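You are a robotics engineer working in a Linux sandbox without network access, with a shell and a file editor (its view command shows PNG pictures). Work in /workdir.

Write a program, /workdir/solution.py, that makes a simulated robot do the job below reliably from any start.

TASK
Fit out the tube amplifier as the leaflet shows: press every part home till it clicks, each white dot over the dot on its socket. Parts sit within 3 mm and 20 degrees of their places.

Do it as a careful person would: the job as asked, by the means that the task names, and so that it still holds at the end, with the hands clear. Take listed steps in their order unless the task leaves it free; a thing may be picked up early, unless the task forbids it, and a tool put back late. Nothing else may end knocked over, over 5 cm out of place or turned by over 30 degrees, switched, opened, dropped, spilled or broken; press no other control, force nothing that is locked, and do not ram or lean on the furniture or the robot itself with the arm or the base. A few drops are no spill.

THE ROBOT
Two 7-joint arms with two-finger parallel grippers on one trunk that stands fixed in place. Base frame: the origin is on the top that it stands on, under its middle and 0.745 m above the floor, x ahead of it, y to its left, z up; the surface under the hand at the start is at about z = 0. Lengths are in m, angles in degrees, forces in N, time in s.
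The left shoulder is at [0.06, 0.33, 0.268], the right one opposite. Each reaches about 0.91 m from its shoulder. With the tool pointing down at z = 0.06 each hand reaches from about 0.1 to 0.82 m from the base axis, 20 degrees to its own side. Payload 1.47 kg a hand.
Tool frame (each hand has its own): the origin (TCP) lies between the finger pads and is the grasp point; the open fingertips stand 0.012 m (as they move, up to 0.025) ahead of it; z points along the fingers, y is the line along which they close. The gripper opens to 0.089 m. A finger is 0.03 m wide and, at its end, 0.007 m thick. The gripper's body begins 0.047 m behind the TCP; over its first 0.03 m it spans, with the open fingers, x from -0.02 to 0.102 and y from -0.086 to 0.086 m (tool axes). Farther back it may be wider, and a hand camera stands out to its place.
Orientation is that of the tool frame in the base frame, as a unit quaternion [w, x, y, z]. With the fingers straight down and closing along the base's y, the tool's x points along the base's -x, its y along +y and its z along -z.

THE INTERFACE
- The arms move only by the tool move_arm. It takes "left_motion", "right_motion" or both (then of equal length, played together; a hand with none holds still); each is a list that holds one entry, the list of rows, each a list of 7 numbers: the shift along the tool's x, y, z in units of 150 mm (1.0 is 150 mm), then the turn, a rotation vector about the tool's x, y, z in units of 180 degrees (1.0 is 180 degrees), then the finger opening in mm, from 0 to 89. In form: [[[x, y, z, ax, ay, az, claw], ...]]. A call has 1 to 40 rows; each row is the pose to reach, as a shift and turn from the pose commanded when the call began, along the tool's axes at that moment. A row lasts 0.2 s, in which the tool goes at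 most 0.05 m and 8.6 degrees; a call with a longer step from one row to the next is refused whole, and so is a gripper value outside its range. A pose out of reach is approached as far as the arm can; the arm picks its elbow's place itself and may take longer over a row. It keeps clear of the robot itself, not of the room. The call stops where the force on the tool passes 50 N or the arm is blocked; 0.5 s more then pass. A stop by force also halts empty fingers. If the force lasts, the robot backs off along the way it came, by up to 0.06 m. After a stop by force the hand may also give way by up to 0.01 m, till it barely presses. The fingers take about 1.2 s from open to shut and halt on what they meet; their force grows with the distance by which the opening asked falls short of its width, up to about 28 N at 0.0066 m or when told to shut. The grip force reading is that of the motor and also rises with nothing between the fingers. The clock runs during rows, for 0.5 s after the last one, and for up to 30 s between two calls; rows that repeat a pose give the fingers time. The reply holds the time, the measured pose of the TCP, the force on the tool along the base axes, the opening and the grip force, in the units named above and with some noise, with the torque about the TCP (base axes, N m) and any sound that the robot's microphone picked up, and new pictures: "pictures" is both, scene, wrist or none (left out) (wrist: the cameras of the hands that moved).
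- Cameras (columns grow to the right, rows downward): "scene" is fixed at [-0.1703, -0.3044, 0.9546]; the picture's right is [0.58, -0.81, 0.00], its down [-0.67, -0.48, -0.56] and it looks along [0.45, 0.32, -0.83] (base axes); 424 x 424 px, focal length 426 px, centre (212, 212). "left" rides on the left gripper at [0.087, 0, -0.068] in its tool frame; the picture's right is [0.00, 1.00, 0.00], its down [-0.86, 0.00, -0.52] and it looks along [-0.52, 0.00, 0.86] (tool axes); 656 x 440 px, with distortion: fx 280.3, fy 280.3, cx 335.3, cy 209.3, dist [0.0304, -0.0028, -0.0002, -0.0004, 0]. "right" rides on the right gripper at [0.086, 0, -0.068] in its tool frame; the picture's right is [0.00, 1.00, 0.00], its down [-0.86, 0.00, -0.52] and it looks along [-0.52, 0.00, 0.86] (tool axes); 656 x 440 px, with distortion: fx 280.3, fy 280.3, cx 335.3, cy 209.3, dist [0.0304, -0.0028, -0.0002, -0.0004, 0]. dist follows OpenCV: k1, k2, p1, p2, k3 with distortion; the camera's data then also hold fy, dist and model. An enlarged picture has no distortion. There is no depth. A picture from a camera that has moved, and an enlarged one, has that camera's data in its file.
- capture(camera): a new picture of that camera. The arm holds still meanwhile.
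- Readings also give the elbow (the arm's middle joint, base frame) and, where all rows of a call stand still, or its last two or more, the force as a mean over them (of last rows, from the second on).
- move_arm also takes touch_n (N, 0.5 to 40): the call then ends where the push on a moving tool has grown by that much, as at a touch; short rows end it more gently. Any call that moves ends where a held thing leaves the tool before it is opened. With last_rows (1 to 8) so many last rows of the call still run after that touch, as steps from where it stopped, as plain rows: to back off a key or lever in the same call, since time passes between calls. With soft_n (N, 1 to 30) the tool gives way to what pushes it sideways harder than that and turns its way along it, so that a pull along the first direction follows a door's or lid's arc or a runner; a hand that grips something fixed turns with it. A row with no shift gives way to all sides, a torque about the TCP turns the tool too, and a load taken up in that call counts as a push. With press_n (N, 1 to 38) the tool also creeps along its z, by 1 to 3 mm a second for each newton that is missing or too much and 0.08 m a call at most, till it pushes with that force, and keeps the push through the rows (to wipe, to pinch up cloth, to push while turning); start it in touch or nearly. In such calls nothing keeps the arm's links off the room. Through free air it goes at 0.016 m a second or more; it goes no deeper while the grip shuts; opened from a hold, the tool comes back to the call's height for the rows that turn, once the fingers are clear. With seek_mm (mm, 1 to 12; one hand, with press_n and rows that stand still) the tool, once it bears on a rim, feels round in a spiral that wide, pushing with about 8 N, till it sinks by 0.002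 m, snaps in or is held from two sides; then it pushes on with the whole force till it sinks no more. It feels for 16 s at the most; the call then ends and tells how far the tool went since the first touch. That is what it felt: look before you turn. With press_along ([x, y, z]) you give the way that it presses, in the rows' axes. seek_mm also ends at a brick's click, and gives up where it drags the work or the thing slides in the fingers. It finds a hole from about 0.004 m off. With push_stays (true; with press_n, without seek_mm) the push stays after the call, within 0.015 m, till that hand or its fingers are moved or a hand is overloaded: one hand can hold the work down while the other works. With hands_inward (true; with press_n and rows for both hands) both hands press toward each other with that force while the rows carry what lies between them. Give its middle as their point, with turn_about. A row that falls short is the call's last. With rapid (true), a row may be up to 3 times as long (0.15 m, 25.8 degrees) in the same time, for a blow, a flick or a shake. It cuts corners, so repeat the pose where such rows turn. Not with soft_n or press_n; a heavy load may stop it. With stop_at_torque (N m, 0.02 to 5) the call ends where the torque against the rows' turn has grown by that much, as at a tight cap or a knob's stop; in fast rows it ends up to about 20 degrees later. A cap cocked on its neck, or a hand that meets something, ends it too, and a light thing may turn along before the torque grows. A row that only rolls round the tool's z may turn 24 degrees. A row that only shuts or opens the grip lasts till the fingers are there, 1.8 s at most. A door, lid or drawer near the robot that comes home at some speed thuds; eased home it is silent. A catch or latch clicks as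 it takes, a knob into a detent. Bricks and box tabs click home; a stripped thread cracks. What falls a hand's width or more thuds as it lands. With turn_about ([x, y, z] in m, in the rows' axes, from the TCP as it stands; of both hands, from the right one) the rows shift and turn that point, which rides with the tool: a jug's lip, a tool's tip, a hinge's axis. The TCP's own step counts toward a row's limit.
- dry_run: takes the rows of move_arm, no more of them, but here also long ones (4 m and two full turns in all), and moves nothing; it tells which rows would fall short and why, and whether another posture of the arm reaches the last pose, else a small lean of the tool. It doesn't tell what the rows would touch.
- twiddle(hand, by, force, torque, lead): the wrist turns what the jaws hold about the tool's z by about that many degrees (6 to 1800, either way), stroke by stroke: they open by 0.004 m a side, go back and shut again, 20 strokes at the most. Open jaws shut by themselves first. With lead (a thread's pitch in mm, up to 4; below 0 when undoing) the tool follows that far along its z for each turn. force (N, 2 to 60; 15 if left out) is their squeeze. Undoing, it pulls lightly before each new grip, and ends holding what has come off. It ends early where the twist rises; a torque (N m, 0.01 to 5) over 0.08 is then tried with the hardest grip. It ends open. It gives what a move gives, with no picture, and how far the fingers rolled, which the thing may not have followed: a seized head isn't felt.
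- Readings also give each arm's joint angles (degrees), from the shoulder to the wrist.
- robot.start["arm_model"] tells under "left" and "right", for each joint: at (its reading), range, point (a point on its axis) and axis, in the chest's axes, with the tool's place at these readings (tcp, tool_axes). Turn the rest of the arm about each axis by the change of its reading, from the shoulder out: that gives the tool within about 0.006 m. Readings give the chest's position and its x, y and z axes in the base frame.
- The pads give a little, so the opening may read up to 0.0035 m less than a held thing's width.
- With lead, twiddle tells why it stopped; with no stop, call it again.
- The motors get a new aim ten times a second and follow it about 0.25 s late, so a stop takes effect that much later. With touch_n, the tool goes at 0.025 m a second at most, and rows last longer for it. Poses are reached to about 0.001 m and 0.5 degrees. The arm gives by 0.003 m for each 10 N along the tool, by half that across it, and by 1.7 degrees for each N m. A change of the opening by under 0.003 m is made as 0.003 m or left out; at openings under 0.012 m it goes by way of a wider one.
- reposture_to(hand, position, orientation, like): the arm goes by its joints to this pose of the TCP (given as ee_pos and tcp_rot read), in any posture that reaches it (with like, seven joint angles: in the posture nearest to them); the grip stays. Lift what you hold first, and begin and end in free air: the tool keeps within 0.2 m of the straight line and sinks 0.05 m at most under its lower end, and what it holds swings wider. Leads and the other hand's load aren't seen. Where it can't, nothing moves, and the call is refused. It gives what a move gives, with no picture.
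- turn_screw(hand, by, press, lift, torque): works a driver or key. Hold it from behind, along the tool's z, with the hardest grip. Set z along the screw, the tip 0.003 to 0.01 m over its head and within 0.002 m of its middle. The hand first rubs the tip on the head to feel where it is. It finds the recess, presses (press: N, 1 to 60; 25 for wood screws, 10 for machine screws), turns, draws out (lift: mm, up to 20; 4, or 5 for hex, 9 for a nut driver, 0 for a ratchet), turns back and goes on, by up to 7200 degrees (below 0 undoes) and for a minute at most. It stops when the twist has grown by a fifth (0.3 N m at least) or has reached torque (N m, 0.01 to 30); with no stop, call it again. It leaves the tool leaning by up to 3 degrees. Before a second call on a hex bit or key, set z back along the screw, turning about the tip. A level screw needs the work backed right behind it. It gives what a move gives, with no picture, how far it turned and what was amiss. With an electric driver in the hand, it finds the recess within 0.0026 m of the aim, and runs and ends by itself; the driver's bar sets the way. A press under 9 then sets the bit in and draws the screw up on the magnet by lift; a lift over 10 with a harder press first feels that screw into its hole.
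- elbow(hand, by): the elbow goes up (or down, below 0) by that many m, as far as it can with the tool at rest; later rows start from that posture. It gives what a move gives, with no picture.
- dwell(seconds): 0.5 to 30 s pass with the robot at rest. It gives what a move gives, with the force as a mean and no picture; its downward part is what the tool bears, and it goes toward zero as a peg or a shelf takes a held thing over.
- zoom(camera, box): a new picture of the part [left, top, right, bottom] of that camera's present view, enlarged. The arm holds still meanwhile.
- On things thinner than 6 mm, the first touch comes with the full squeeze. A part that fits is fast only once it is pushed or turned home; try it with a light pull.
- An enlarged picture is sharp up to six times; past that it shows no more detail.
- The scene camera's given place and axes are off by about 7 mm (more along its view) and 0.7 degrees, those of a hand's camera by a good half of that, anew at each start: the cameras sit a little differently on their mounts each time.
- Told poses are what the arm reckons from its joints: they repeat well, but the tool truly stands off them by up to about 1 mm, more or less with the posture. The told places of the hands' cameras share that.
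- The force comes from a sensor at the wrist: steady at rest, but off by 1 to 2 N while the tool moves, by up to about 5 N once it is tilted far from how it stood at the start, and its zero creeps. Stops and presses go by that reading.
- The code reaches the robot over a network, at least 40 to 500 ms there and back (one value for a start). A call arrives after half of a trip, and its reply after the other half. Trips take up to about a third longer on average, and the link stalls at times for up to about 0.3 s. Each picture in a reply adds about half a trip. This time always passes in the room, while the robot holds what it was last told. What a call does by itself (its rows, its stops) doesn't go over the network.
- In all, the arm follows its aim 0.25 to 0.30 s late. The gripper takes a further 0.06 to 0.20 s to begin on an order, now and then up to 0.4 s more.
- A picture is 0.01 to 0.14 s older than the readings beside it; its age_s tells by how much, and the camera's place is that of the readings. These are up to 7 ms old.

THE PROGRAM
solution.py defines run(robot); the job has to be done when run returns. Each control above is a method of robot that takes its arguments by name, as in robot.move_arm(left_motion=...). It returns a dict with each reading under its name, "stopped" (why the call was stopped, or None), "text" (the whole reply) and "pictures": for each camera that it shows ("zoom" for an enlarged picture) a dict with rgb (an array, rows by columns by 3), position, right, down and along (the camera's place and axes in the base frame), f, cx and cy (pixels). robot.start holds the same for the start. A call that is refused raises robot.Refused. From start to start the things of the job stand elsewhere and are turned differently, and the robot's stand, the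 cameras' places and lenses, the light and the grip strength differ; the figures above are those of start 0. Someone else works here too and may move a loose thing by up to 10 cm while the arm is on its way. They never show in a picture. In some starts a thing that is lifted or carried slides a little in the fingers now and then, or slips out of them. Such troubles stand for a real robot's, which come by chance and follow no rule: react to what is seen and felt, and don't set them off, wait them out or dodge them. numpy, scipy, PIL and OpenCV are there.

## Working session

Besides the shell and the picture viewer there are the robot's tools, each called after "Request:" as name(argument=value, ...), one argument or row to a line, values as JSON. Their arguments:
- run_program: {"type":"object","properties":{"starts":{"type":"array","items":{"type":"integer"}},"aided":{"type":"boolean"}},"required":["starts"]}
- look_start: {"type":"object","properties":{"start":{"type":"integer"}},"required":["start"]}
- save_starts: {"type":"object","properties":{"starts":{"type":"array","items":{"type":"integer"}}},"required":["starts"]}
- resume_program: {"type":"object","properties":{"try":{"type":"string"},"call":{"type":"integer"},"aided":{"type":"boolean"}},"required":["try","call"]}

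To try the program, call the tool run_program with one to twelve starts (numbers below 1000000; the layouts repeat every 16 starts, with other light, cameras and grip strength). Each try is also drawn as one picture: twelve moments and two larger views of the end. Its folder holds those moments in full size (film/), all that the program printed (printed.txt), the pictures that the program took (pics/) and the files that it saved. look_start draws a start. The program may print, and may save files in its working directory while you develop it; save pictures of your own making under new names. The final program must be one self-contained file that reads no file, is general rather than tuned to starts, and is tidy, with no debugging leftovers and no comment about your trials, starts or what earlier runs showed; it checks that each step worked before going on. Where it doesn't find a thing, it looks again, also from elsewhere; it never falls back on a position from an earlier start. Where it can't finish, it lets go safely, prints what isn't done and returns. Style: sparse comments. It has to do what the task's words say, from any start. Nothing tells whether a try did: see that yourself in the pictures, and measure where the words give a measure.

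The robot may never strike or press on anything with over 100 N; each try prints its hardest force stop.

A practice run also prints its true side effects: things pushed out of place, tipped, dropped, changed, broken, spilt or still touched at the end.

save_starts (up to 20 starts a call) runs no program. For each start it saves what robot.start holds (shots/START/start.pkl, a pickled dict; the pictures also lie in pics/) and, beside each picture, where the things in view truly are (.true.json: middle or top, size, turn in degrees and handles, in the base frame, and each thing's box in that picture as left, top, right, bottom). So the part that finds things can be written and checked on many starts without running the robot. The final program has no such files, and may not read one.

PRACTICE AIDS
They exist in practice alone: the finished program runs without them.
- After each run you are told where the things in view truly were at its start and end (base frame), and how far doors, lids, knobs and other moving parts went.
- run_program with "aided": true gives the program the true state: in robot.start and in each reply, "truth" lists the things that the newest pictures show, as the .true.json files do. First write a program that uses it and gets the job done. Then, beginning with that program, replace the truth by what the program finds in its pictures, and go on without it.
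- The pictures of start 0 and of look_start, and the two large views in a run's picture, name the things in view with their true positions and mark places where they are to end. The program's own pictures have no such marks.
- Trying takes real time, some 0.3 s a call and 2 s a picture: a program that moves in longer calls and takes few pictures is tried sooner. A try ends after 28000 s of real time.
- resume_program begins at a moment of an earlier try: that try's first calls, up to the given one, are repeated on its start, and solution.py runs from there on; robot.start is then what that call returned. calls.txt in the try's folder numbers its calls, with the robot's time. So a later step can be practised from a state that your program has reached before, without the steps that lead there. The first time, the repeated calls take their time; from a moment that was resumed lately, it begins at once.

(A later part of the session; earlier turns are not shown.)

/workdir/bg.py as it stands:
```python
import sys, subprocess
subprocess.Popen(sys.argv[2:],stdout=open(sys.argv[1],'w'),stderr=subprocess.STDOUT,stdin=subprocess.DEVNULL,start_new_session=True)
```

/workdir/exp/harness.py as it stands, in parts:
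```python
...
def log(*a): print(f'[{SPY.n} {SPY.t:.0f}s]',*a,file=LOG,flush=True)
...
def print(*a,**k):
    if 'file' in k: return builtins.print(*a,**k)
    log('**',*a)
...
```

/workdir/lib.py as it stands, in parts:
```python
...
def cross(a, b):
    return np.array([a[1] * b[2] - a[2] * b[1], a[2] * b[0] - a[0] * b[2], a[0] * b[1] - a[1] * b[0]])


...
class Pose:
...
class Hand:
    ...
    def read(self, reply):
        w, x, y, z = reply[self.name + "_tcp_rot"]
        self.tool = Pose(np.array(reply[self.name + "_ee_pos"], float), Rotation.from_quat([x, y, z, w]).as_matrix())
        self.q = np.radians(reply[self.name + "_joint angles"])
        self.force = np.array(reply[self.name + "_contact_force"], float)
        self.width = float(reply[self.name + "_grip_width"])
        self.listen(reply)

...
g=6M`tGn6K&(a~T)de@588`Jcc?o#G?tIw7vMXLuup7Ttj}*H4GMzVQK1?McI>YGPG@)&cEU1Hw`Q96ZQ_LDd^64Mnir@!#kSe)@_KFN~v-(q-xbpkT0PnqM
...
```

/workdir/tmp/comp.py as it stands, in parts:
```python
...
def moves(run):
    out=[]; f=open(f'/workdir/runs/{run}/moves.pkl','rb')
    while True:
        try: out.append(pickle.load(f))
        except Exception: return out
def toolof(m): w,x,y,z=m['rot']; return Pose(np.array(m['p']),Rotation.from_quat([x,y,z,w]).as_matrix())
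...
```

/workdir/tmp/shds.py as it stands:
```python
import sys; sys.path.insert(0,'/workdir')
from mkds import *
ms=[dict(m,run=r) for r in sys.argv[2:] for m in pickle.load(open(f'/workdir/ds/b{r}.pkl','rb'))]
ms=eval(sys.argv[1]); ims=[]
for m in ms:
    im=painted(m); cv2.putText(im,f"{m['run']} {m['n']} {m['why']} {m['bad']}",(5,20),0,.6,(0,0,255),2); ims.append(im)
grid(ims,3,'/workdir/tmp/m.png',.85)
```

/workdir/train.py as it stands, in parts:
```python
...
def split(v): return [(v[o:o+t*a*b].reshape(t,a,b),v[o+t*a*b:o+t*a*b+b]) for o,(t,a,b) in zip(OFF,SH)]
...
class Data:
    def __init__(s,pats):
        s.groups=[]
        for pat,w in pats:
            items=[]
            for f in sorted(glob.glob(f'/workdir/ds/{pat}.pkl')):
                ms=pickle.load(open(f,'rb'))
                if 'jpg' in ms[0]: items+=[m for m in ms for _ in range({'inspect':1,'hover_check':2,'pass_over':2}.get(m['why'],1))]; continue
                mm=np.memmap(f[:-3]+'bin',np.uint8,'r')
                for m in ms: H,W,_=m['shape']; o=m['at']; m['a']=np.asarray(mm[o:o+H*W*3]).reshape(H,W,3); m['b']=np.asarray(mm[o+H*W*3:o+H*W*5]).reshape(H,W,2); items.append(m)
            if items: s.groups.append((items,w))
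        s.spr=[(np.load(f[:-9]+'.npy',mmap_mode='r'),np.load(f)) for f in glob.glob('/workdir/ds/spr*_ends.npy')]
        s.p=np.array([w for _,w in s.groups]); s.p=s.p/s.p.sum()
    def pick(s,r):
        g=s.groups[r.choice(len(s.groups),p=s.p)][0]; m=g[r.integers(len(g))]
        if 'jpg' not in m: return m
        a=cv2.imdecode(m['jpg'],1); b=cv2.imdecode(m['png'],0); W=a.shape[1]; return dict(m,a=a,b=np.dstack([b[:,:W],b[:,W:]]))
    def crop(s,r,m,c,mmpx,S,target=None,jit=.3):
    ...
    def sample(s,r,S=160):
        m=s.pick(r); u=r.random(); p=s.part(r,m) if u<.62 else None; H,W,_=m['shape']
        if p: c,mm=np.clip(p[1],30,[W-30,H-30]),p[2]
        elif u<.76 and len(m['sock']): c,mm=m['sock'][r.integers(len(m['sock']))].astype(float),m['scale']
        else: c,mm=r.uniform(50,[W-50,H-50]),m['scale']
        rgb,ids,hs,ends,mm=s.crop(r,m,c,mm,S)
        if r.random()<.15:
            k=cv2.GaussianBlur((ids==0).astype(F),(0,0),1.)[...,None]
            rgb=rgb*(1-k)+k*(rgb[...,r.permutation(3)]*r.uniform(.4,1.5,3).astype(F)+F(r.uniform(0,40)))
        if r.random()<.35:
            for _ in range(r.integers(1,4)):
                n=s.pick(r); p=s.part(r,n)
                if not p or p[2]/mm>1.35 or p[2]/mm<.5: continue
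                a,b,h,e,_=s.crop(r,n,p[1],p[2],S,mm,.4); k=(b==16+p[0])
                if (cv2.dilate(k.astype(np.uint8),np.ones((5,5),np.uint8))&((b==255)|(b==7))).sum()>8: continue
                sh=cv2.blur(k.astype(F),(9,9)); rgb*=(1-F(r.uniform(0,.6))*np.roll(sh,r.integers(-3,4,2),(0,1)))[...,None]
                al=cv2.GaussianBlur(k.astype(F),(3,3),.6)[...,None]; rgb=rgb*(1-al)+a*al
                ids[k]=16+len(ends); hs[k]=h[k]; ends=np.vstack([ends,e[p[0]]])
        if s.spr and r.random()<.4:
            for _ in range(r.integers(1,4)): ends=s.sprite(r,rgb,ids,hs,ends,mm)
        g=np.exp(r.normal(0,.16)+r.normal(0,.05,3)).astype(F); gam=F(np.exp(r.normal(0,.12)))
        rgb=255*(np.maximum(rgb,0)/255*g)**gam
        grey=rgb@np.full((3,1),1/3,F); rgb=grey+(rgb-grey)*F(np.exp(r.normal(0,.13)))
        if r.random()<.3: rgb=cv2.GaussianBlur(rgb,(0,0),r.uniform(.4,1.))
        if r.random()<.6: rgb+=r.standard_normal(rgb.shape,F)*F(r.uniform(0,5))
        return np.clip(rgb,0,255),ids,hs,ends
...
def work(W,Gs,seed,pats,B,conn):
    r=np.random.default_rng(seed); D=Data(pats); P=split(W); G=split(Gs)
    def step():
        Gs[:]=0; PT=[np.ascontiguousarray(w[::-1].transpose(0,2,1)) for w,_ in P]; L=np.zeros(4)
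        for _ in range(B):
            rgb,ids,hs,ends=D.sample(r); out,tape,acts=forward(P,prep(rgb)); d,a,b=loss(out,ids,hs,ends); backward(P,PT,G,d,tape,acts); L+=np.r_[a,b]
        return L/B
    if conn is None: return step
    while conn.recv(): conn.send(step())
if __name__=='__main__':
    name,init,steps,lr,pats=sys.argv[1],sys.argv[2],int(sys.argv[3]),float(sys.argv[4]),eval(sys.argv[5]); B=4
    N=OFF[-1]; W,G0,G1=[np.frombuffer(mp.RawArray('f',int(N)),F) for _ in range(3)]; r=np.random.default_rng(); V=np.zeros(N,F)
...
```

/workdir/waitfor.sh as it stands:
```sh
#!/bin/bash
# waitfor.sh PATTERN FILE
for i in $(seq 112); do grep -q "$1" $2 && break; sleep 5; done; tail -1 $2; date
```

View /workdir/tmp/m.png

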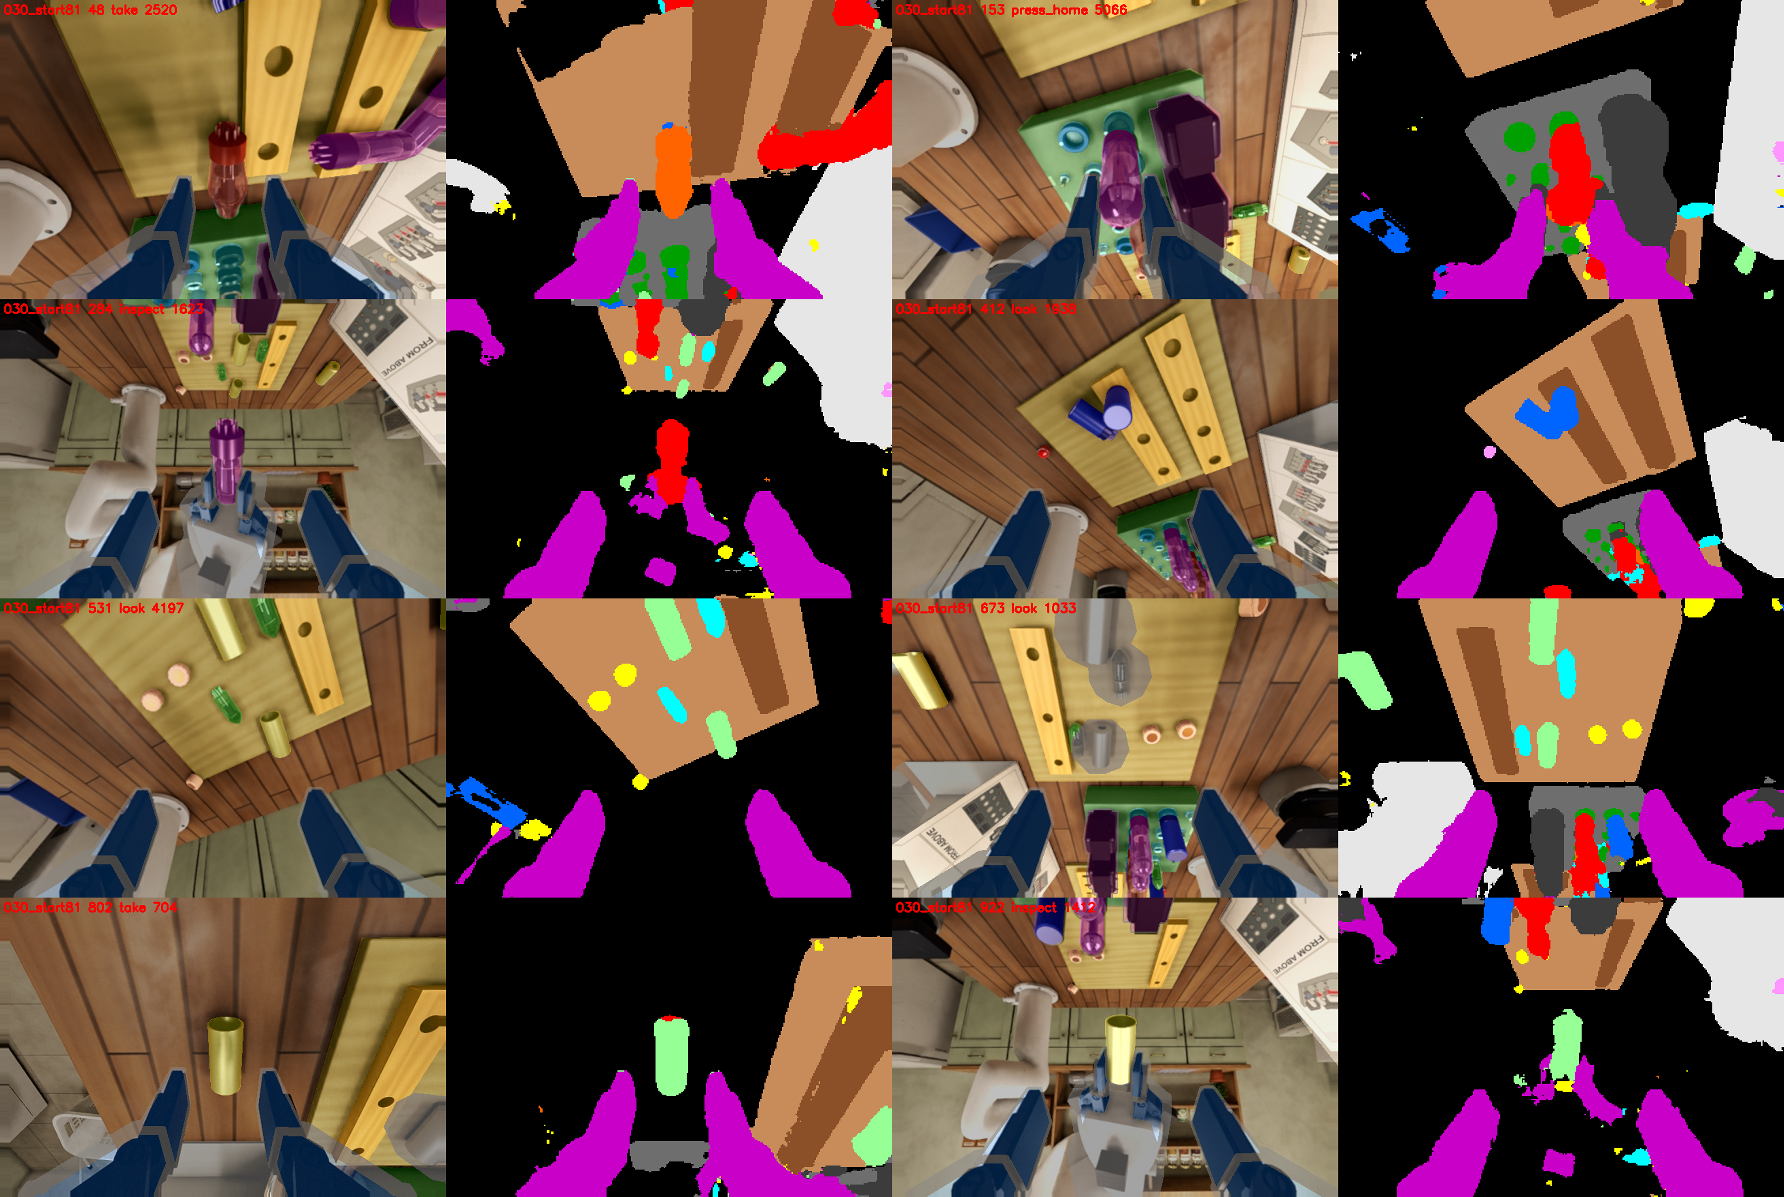

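```bash
cd /workdir && export OMP_NUM_THREADS=1 && python3 - <<'E'
s=open('train.py').read()
s=s.replace("""        else: c,mm=r.uniform(50,[W-50,H-50]),m['scale']
""","""        else: c,mm=r.uniform(50,[W-50,H-50]),m['scale']
        s.last=m.get('src',m),c,mm,0
        if len(s.hard)>200 and r.random()<.22: m,c,mm,_=s.last=s.hard.pop(r.integers(len(s.hard))); m=s.open(m)
""")
s=s.replace("m=g[r.integers(len(g))]\n        if 'jpg' not in m: return m","return s.open(g[r.integers(len(g))])\n    def open(s,m):\n        if 'jpg' not in m: return m")
s=s.replace("return dict(m,a=a,b=np.dstack([b[:,:W],b[:,W:]]))","return dict(m,src=m,a=a,b=np.dstack([b[:,:W],b[:,W:]]))")
s=s.replace("        s.groups=[]\n","        s.groups=[]; s.hard=[]; s.bar=.3\n")
s=s.replace("{'inspect':1,'hover_check':2,'pass_over':2}","{'take':2,'press_home':2,'look':2,'extra_view':2,'lay':2}")
s=s.replace("D=Data(pats); P=split(W)","D=pats; P=split(W)")
s=s.replace("L+=np.r_[a,b]\n","""L+=np.r_[a,b]
            hard=a+b.sum()>D.bar; D.bar*=np.exp(.01*(hard-.24))
            if hard and D.last[3]<3 and len(D.hard)<3000: D.hard.append((*D.last[:3],D.last[3]+1))
""")
s=s.replace("eval(sys.argv[5]); B=4","Data(eval(sys.argv[5])); B=4")
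open('train.py','w').write(s)
E
./waitfor.sh finished tmp/mk2.log; tail -n 7 tmp/mk1.log tmp/mk2.log; du -shc ds/b* | tail -1; ls ds/a8* ds/a24*
```

```text
finished
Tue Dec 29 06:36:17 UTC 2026
==> tmp/mk1.log <==
033_start110 203 201 0 bad [ 1510.  7531. 17201.]
033_start98 98 97 32 bad [ 2756.   6480.4 25799.2]
033_start101 109 109 30 bad [ 1973.   5724.2 23497.8]
033_start109 97 97 30 bad [ 2213.   6943.6 11648.9]
033_start111 102 102 30 bad [2646.  6351.6 7797.6]
030_start94 327 297 126 bad [ 2817.   7499.  12403.2]
030_start93 238 218 103 bad [ 2971.5  7137.3 14656.8]

==> tmp/mk2.log <==
030_start84 300 236 139 bad [ 2822.5  5978.  14807.2]
030_start85 180 177 86 bad [ 2807.   7723.2 19524.2]
030_start87 238 199 86 bad [ 3671.   8785.6 14323.1]
030_start88 509 485 108 bad [ 1724.   7670.4 11284.1]
030_start89 237 215 92 bad [ 2325.   7427.4 15104.8]
030_start90 226 206 110 bad [ 3762.   8445.5 12036.5]
finished
802M	total
ds/a24.pkl
ds/a8.bin
ds/a8.pkl
```

```bash
cd /workdir && export OMP_NUM_THREADS=1 && rm ds/a8.bin; python3 tmp/shds.py "[m for r in sys.argv[2:] for m in [x for x in ms if x['run']==r and x['why'] in('look','sweep')][-3:-2]]" 030_start80 030_start82 030_start83 030_start84 030_start85 030_start87 030_start88 030_start89 030_start90 030_start93 030_start94 033_start98
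```

```text
(no output)
```

View /workdir/tmp/m.png

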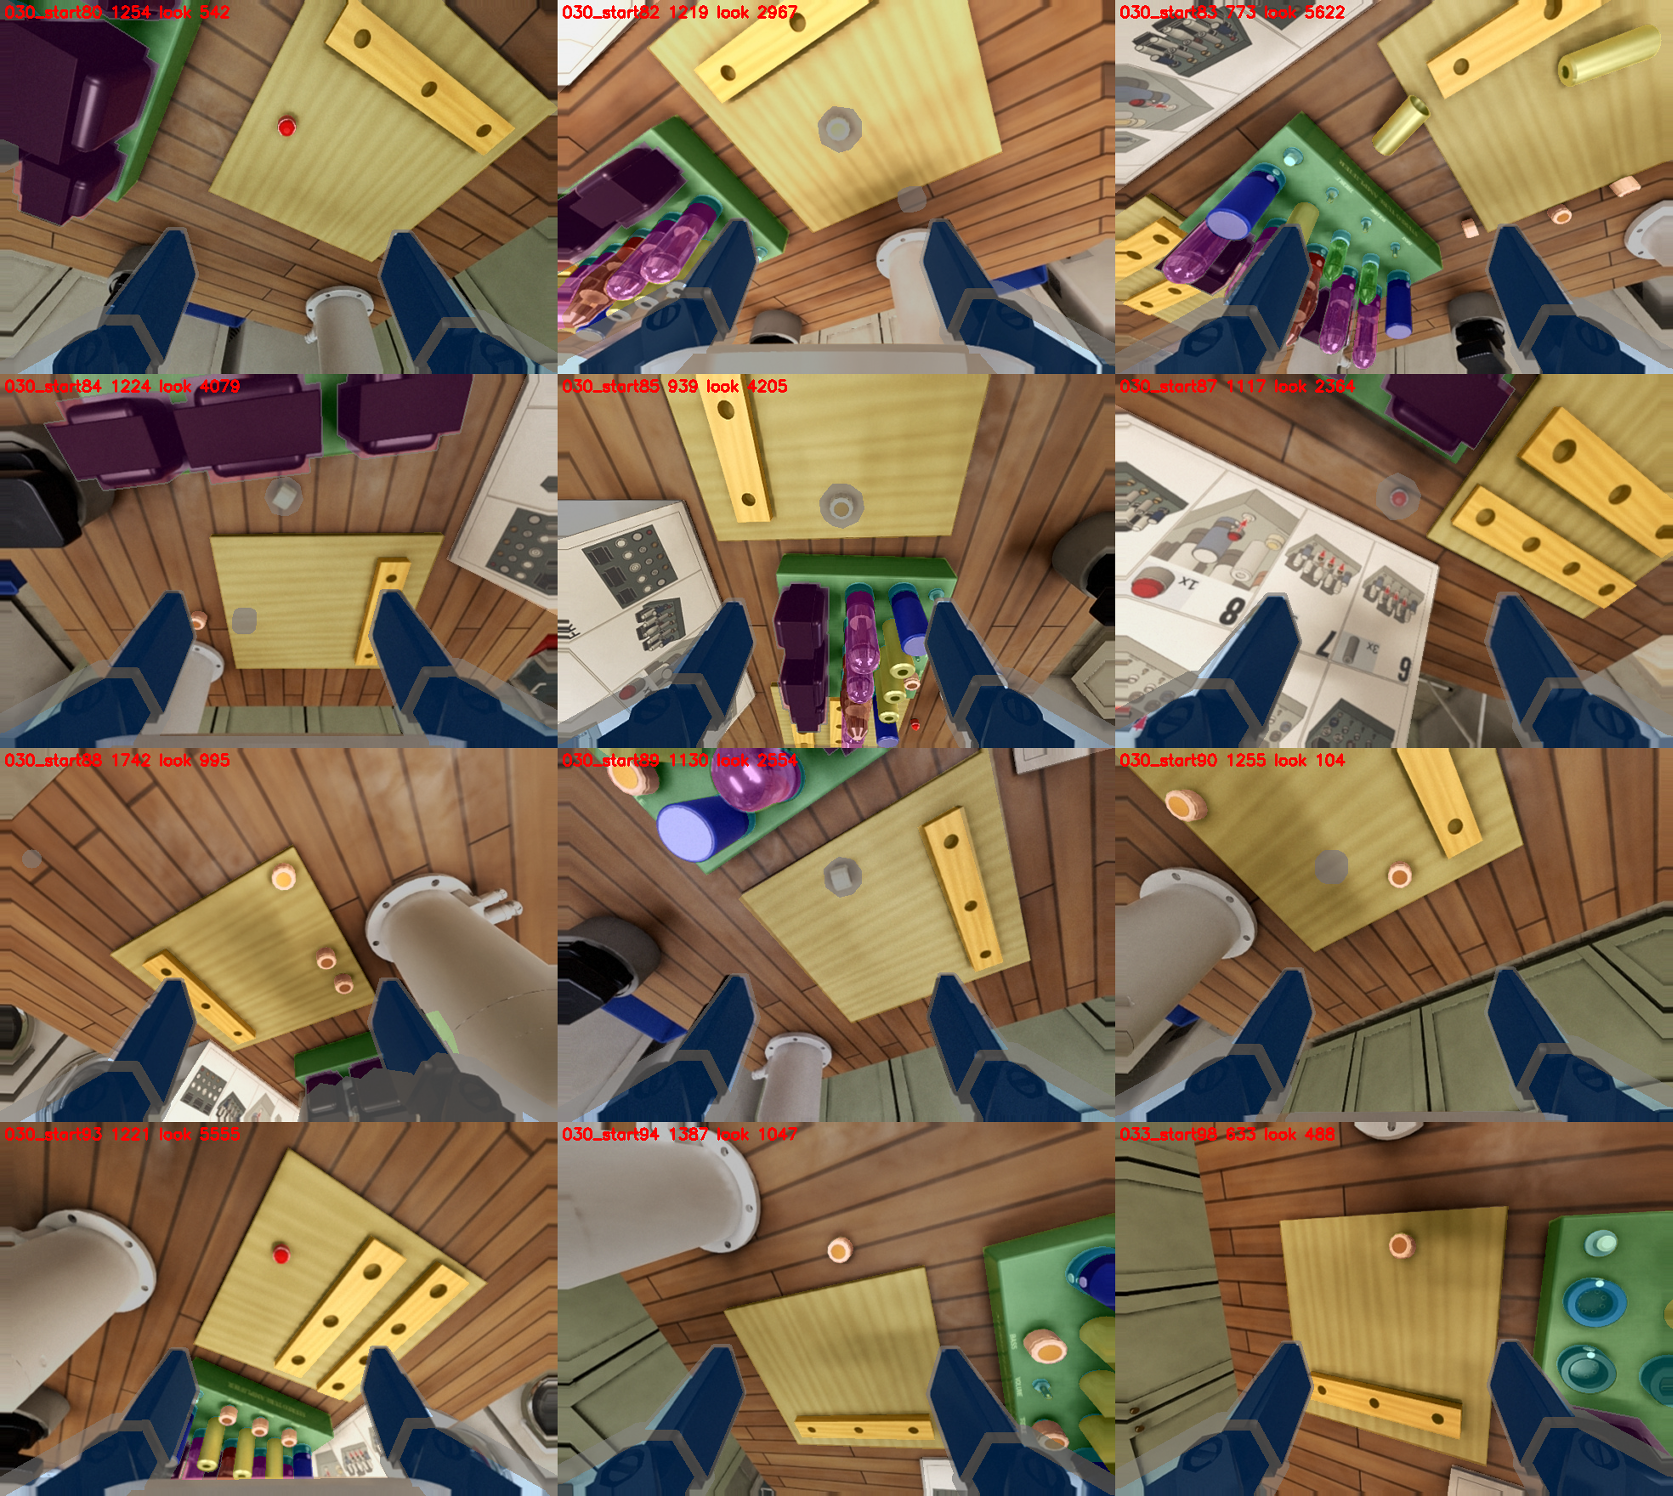

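```bash
cd /workdir && export OMP_NUM_THREADS=1 && python3 bg.py tmp/net7.log python3 train.py net7 tmp/net6.npy 60000 .005 "[('a?',.04),('a1[0-5]',.025),('a1[6-9]',.05),('a[23]?',.155),('b0[12]*',.05),('b030*',.36),('b033*',.32)]"
sleep 45; cat tmp/net7.log; free -m; cat pushes.py | head -30; cat tmp/comp.py
```

```text
50 [0.4949 0.1186 0.1393 0.0957] 7
               total        used        free      shared  buff/cache   available
Mem:            3984        1368         800          14        2069        2616
Swap:              0           0           0
import sys,re,glob
pat=sys.argv[2] if len(sys.argv)>2 else '.'; W=int(sys.argv[3]) if len(sys.argv)>3 else 90
for d in sorted(glob.glob('runs/'+sys.argv[1])):
    L=[re.sub(r' +',' ',l.strip()) for l in open(d+'/log.txt')]; kind=''
    for i,l in enumerate(L):
        m=re.search(r'\] fetch (\w+)',l)
        if m: kind=m[1]
        if '] seat ' in l:
            j=next((j for j in range(i,len(L)) if 'pushed' in L[j]),None)
            if not j or not re.search(pat,kind): continue
            B=[x.split('bear ')[1] for x in L[i:j] if ' bear ' in x]; f=lambda s:(re.findall(r'\[[-\d. ]*\] tilt \d+',s) or [''])[0]
            s=re.search(r'seat (\w)\w* (\(.*\)) try (\d)',l); res='SNAP' if 'True' in L[j] else 'fail' if 'FAIL' in L[j] else 'in'
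            print(d[-2:],l.split()[0][1:],kind[:3],s[1],s[2].replace(' ',''),s[3],res,'hov',f(L[i+1]),'end',f(''.join(L[j+1:j+2])),len(B),'|',B[-1][:W] if B else '')
import sys; sys.path.insert(0,'/workdir')
from rv import *
import collections
def moves(run):
    out=[]; f=open(f'/workdir/runs/{run}/moves.pkl','rb')
    while True:
        try: out.append(pickle.load(f))
        except Exception: return out
def toolof(m): w,x,y,z=m['rot']; return Pose(np.array(m['p']),Rotation.from_quat([x,y,z,w]).as_matrix())
if __name__=='__main__':
  G=collections.defaultdict(list)
  for m in moves('031_start0'):
    if m['tag']: G[m['tag']].append(m)
  for k in [('left',1),('left',2),('right',1)]:
    print(k,G[k][0]['q'])
    for m in G[k]:
        T=toolof(m); A=Pose(*m['goal']); print((A.p-G[k][0]['goal'][0])*1000,'d',(T.p-A.p)*1000,'r',np.degrees(rotvec(T.R@A.R.T)),'F',m['F'],'M',m['M'],m['stopped'] or '')
```

```bash
cd /workdir && export OMP_NUM_THREADS=1 && cat > tmp/relerr.py <<'E'
import sys,re,glob,numpy as np
np.set_printoptions(precision=1,suppress=True,linewidth=200)
vec=lambda s:np.array(list(map(float,re.search(r'true-est \[([-\d. ]*)\]',s)[1].split())))
rot=lambda a,v:np.array([[np.cos(a),np.sin(a)],[-np.sin(a),np.cos(a)]])@v[:2]
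A=[]
for d in sorted(glob.glob('runs/'+sys.argv[1])):
    L=open(d+'/log.txt').read().split('\n'); rows=[]
    for i,l in enumerate(L):
        m=re.search(r'seat (\w)\w* \((.*)\) try (\d) tool x (-?\d+) chassis (-?\d+)',l)
        if not m or 'hover true' not in L[i+1]: continue
        j=next((j for j in range(i,len(L)) if 'pushed' in L[j]),None)
        if not j or 'FAIL' in L[j] or 'home true' not in L[j+1]: continue
        a,b=vec(L[i+1]),vec(L[j+1])
        if np.abs(a).max()>6 or np.abs(b).max()>4: continue
        t=np.radians(int(m[4])); rows.append((m[1],int(m[4]),rot(t,b-a),rot(t,a),rot(t,b),(b-a)[:2],rot(np.radians(int(m[5])),b-a)))
    for h in 'lr':
        r=[x for x in rows if x[0]==h]
        if len(r)>1:
            e=np.array([x[2] for x in r]); A+=[(x[2],x[2]-e.mean(0),x[5]-np.mean([y[5] for y in r],0),x[3],x[4],x[6]) for x in r]
            print(d[-3:],h,len(r),'tool mean',e.mean(0),'sd',e.std(0),'base mean',np.mean([x[5] for x in r],0),'sd',np.std([x[5] for x in r],0),'hover',np.mean([x[3] for x in r],0),np.std([x[3] for x in r],0))
A=np.array(A); print('mean',A.mean(0).ravel(),'rms',np.sqrt((A**2).mean(0)).ravel(),np.percentile(np.linalg.norm(A[:,0],axis=1),[50,80,95,100]))
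E
python3 tmp/relerr.py '03[03]*'
```

```text
t80 l 9 tool mean [ 0.3 -0.4] sd [0.6 0.5] base mean [ 0.1 -0.7] sd [0.6 0.3] hover [0.  0.5] [0.4 0.4]
t80 r 7 tool mean [ 0.1 -1. ] sd [0.8 0.7] base mean [0.7 0.7] sd [0.8 0.7] hover [0.4 0.1] [0.2 0.4]
t81 l 2 tool mean [ 0.7 -0.4] sd [0.5 0.9] base mean [-1.   0.6] sd [0.7 0. ] hover [0.1 0. ] [0.2 0.3]
t81 r 9 tool mean [0.2 0.3] sd [0.6 0.4] base mean [ 0.  -0.7] sd [0.3 0.3] hover [-0.1  0.4] [0.4 0.3]
t82 l 9 tool mean [ 0.1 -0.4] sd [0.5 0.9] base mean [0.3 0. ] sd [0.6 0.9] hover [-0.1  0.1] [0.3 0.2]
t82 r 5 tool mean [ 0.3 -0.1] sd [0.2 0.8] base mean [0.1 0.8] sd [0.2 0.4] hover [ 0.1 -0.4] [0.3 0.6]
t83 l 2 tool mean [-0.3 -0.7] sd [0.4 1.1] base mean [1.  0.6] sd [0.5 0.6] hover [0.4 0.3] [0.2 0.5]
t83 r 10 tool mean [0.3 0.2] sd [1.  0.8] base mean [-0.6  0.7] sd [0.6 0.7] hover [-0.2 -0.1] [0.6 0.5]
t84 l 7 tool mean [0.6 0.1] sd [0.8 0.6] base mean [-0.1  0.1] sd [0.4 1.1] hover [ 0.2 -0.1] [0.5 0.4]
t84 r 7 tool mean [0.4 0.4] sd [0.8 0.7] base mean [ 0.2 -0.4] sd [0.6 0.9] hover [-0.4 -0.3] [0.6 0.8]
t85 l 3 tool mean [ 0.7 -0.1] sd [0.1 0.2] base mean [-0.8 -0.1] sd [0.1 0.1] hover [ 0.1 -0.2] [0.4 0.3]
t85 r 12 tool mean [-0.3 -0.2] sd [0.9 0.5] base mean [0.6 0.3] sd [0.7 0.6] hover [0.1 0. ] [0.6 0.5]
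t87 l 7 tool mean [-0.1  0.1] sd [0.6 0.7] base mean [ 0.3 -0.6] sd [0.4 0.5] hover [0.3 0.5] [0.7 0.3]
t87 r 8 tool mean [-0.7 -0.9] sd [0.5 0.4] base mean [0.7 0.8] sd [0.5 0.6] hover [-0.4 -0.6] [0.6 0.4]
t88 l 6 tool mean [1.2 0.2] sd [0.6 1. ] base mean [-0.7 -1.1] sd [0.7 0.7] hover [0.2 0.1] [0.2 0.3]
t88 r 4 tool mean [-1.1  0.4] sd [0.2 0.3] base mean [ 0.2 -1.2] sd [0.3 0.1] hover [ 0.1 -0.1] [0.3 0.2]
t89 l 4 tool mean [1.2 0.2] sd [0.8 0.9] base mean [-0.2 -0.9] sd [1.3 0.8] hover [-0.3 -0.2] [0.7 0.3]
t89 r 8 tool mean [-1.  -0.1] sd [1.1 1.1] base mean [ 1.6 -0.4] sd [0.7 0.6] hover [ 0.3 -0.1] [0.6 0.5]
t90 l 5 tool mean [ 0.8 -0.8] sd [0.9 0.8] base mean [0.6 0.6] sd [1.2 0.7] hover [0.1 0. ] [0.3 0.3]
t90 r 8 tool mean [ 0.6 -0.2] sd [0.5 0.6] base mean [-0.2 -0. ] sd [0.5 0.8] hover [-0.1  0.1] [0.4 0.4]
t93 l 11 tool mean [ 0.7 -0.3] sd [0.6 0.6] base mean [ 0.1 -0.8] sd [0.5 0.6] hover [-0.3  0.1] [0.6 0.4]
t93 r 4 tool mean [ 0.1 -0.1] sd [0.9 0.3] base mean [-0.1  0.8] sd [0.4 0.5] hover [-0.1 -0.1] [0.5 0.5]
t94 l 7 tool mean [0.9 0.8] sd [0.5 0.5] base mean [ 0.5 -0.7] sd [0.8 0.6] hover [-0.4 -0.1] [0.4 0.2]
t94 r 8 tool mean [-0.2 -0.2] sd [0.6 1. ] base mean [0.9 0.4] sd [0.6 0.5] hover [-0.1 -0.2] [0.7 0.8]
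101 l 6 tool mean [ 0.9 -0.3] sd [0.9 0.7] base mean [0.2 0.4] sd [1.4 0.5] hover [-0.1 -0.2] [0.7 0.3]
101 r 4 tool mean [0.6 0.1] sd [0.5 0.7] base mean [-0.  -0.7] sd [0.8 0.2] hover [-0.3  0.2] [0.4 0.2]
109 l 6 tool mean [ 0.7 -0.3] sd [0.9 0.3] base mean [ 0.5 -0.3] sd [0.5 0.9] hover [0.4 0.1] [0.5 0.3]
109 r 2 tool mean [-0.1 -1. ] sd [0.1 0.6] base mean [ 1.  -0.1] sd [0.6 0.1] hover [-0.6 -0.7] [0.  0.3]
111 l 6 tool mean [ 1.6 -0.3] sd [0.8 0.8] base mean [-1.5  0.8] sd [0.6 1. ] hover [-0.2  0.1] [0.2 0.3]
111 r 2 tool mean [0.1 0.3] sd [1.2 0.4] base mean [-0.6  0.2] sd [0.3 1.1] hover [0.2 0. ] [0.6 0.2]
t98 l 8 tool mean [-0.3 -0.3] sd [0.8 1. ] base mean [ 0.  -0.8] sd [0.8 0.6] hover [-0.1  0.1] [0.6 0.3]
mean [ 0.3 -0.1 -0.   0.  -0.  -0.  -0.   0.   0.2 -0.1  0.1  0.2] rms [1.  0.8 0.7 0.7 0.7 0.7 0.6 0.5 0.9 0.8 0.8 1. ] [1.1 1.6 2.2 2.8]
```

```bash
cd /workdir && export OMP_NUM_THREADS=1 && cat > tmp/mom.py <<'E'
import sys; sys.path.insert(0,'/workdir'); sys.path.insert(0,'/workdir/tmp')
from comp import *
run,a,b=sys.argv[1],int(sys.argv[2]),int(sys.argv[3])
M=[m for m in moves(run) if a<=m['n']<=b]; np.set_printoptions(precision=2)
for m in M:
    T=toolof(m); P=T@Pose(*m['held'][1]) if m['held'] else T; F=np.array(m['F']); Q=np.array(m['M'])
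    if m is M[0]: F0,Q0,P0=F,Q,P
    f=F-F0; q=Q-Q0+cross(T.p-P.p,f)
    print(m['n'],'foot',((P.p-P0.p*[1,1,0])*1000).round(1),'F',f,'M',Q-Q0,'contact',(np.array([-q[1],q[0]])/f[2]*1000).round() if f[2]>2 else '',m['heard'] or '')
E
python3 tmp/mom.py 033_start98 242 266; echo; python3 tmp/mom.py 033_start98 352 366; echo; python3 tmp/mom.py 033_start98 442 451;  echo; python3 tmp/mom.py 033_start109 261 271
```

```text
242 foot [ 0.   0.  58.9] F [0. 0. 0.] M [0. 0. 0.] contact  
243 foot [ 0.1 -0.1 59.2] F [ 0.1 -0.1  0. ] M [0.01 0.02 0.  ] contact  
244 foot [-0.1 -0.2 57. ] F [0.2 0.4 0.4] M [-0.06  0.04  0.  ] contact  
245 foot [-0.1 -0.1 54.9] F [0.  0.4 0.5] M [-0.07  0.01  0.  ] contact  
246 foot [ 0.2 -0.6 54.2] F [ 0.6 -1.   2.4] M [-0.22 -0.02 -0.02] contact [ -9. -64.] 
247 foot [ 0.3 -0.6 54.2] F [ 1.5 -1.4  5.3] M [-0.28 -0.11  0.01] contact [  1. -35.] 
248 foot [-0.2  0.5 57.4] F [ 1.6 -2.1 -0.4] M [-0.13 -0.02  0.  ] contact  
249 foot [ 0.1  0.8 59.1] F [ 0.8 -3.3 -0.8] M [-0.09  0.03  0.  ] contact  
250 foot [ 0.2  0.5 57.8] F [ 0.8 -3.1  1. ] M [-0.07 -0.01  0.  ] contact  
251 foot [ 0.2  0.5 55.7] F [ 0.8 -2.9  1. ] M [-0.1  -0.01  0.  ] contact  
252 foot [ 0.3  0.4 54.7] F [-0.3 -0.9  4.9] M [-0.08  0.04  0.  ] contact [-5. -4.] 
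253 foot [-0.1  1.3 58.6] F [ 0.2 -1.3  0.2] M [-0.16 -0.02 -0.01] contact  ['heard: pop']
254 foot [-1.4 -0.9 58.5] F [-0.2  0.2  0.1] M [-0.01 -0.03 -0.01] contact  
255 foot [-1.5 -0.9 56.3] F [0.4 0.1 0.1] M [-0.01  0.07 -0.01] contact  
256 foot [-1.2 -1.1 54.8] F [-0.1  0.2  1.2] M [0. 0. 0.] contact  
257 foot [-1.2 -1.2 54.7] F [-1.2  1.3  4.9] M [ 0.09 -0.02  0.02] contact [19.  1.] 
258 foot [-1.2 -1.2 58.9] F [ 0.   0.3 -0.1] M [-0.04  0.   -0.01] contact  
259 foot [ 1.5 -0.1 58.4] F [-0.1  0.3  0.4] M [-0.05  0.   -0.01] contact  
260 foot [ 1.6 -0.2 56.2] F [ 0.2  0.4 -0.1] M [-0.05  0.04 -0.01] contact  
261 foot [ 1.5 -0.3 54.7] F [-0.1  0.  -0.1] M [ 0.01 -0.01 -0.01] contact  
262 foot [ 1.5 -0.5 54.5] F [-1.2  1.3  4.2] M [ 0.06  0.07 -0.02] contact [ 1. -6.] 
263 foot [ 1.  -0.4 53.7] F [ 0.1 -0.3  4.7] M [-0.19 -0.08  0.  ] contact [ 15. -36.] 
264 foot [ 0.4 -0.5 50.3] F [-0.3 -2.8  1.5] M [-0.14 -0.11 -0.01] contact  
265 foot [ 0.8 -0.5 46.5] F [-1.  -1.2  0.3] M [-0.14 -0.01 -0.02] contact  
266 foot [ 1.  -0.5 45. ] F [-0.4  0.1  2.3] M [-0.03 -0.05 -0.01] contact [ 32. -16.] 

352 foot [ 0.   0.  58.9] F [0. 0. 0.] M [0. 0. 0.] contact  
353 foot [ 0.   0.  58.8] F [-0.1  0.4 -0.3] M [-0.04 -0.01  0.  ] contact  
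354 foot [ 0.1 -0.1 56.8] F [-0.3  0.   0.3] M [-0.01 -0.05  0.  ] contact  
355 foot [ 0.   0.  54.8] F [-0.1  0.   0. ] M [0.05 0.02 0.  ] contact  
356 foot [ 0.8 -0.9 53.8] F [0.2 0.  2.2] M [-0.08 -0.06  0.  ] contact [ 21. -36.] 
357 foot [ 0.6 -0.8 53.7] F [ 2.1 -1.8  4.4] M [-0.2  -0.18  0.  ] contact [  9. -18.] 
358 foot [-0.3  0.1 57.9] F [ 0.   0.1 -0.1] M [0.02 0.03 0.  ] contact  ['heard: pop']
359 foot [ 0.5 -1.9 59.4] F [-0.5  0.9  0.1] M [-0.03 -0.04  0.  ] contact  ['heard: snap']
360 foot [ 0.5 -1.9 57.1] F [-0.1  0.3  0.1] M [-0.01  0.03  0.  ] contact  
361 foot [ 0.3 -1.8 54.7] F [-0.1  0.2 -0.1] M [0.01 0.02 0.  ] contact  
362 foot [ 0.1 -1.4 54. ] F [-0.8  1.9  2.9] M [0.06 0.13 0.  ] contact [-27. -22.] 
363 foot [-0.1 -0.5 51. ] F [ 0.3 -1.   0. ] M [-0.03 -0.06  0.  ] contact  
364 foot [ 0.1 -1.4 49.4] F [-0.6  2.8 -0.2] M [0.13 0.08 0.  ] contact  
365 foot [ 0.6 -1.4 48.1] F [-0.7  3.8  1.5] M [0.23 0.1  0.01] contact  
366 foot [ 0.4 -1.3 46.6] F [1.1 3.3 0.6] M [0.17 0.01 0.  ] contact  

442 foot [ 0.   0.  59.4] F [0. 0. 0.] M [0. 0. 0.] contact  
443 foot [ 0.1 -0.  59.6] F [-0.1 -0.4  0.3] M [ 0.05 -0.01  0.  ] contact  
444 foot [ 0.2  0.2 57.2] F [-0.5 -0.3  0.1] M [ 0.05 -0.07  0.  ] contact  
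445 foot [ 0.2  0.1 55.3] F [-0.2 -0.7  0. ] M [ 0.07 -0.05  0.  ] contact  
446 foot [ 0.1 -0.4 53.9] F [-0.1 -1.3  1. ] M [ 0.02 -0.02  0.  ] contact  
447 foot [ 0.1 -0.5 53.8] F [-0.1 -1.6  3.1] M [-0.02 -0.01  0.  ] contact [ 5. 28.] 
448 foot [-0.5 -0.4 50.5] F [ 1.3 -3.2  1. ] M [-0.11 -0.17 -0.01] contact  ['heard: pop']
449 foot [-0.5 -0.1 47.1] F [ 0.1 -1.3  0.3] M [-0.03 -0.06  0.  ] contact  ['heard: snap']
450 foot [-0.2 -0.2 45.3] F [-0.3 -0.7  0.4] M [ 0.02 -0.1   0.  ] contact  
451 foot [-0.1 -0.3 45.2] F [-0.8  0.3  3.5] M [ 0.09 -0.05  0.  ] contact [29. 20.] 

261 foot [ 0.   0.  58.6] F [0. 0. 0.] M [0. 0. 0.] contact  
262 foot [ 0.1  0.  58.7] F [0.1 0.2 0.2] M [0.02 0.08 0.  ] contact  
263 foot [-0.2  0.2 56.9] F [0.  0.1 0.2] M [0.02 0.02 0.  ] contact  
264 foot [-0.1  0.1 54.6] F [-0.4  0.3  0.2] M [0.02 0.   0.  ] contact  
265 foot [ 0.2 -0.1 53.1] F [0.4 0.5 0.3] M [-0.03  0.04  0.  ] contact  
266 foot [ 0.3 -0.  52.6] F [ 1.  -0.1  2.7] M [ 0.03 -0.03  0.  ] contact [-14.  14.] 
267 foot [ 0.   0.1 52.2] F [ 1.  -0.1  4.7] M [-0.04 -0.11  0.  ] contact [ 9. -7.] 
268 foot [-1.2  1.2 47.2] F [ 1.5 -0.2  0.6] M [ 0.07 -0.08  0.  ] contact  ['heard: pop']
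269 foot [-0.8  0.8 45.4] F [-1.3  1.3  0.1] M [0.11 0.12 0.  ] contact  ['heard: snap']
270 foot [ 0.1 -0.1 43.4] F [-2.3  0.9  1.3] M [0.07 0.2  0.  ] contact  
271 foot [ 0.1 -0.1 43.4] F [-1.7  0.5  3.4] M [0.09 0.13 0.  ] contact [-5. 17.] 
```

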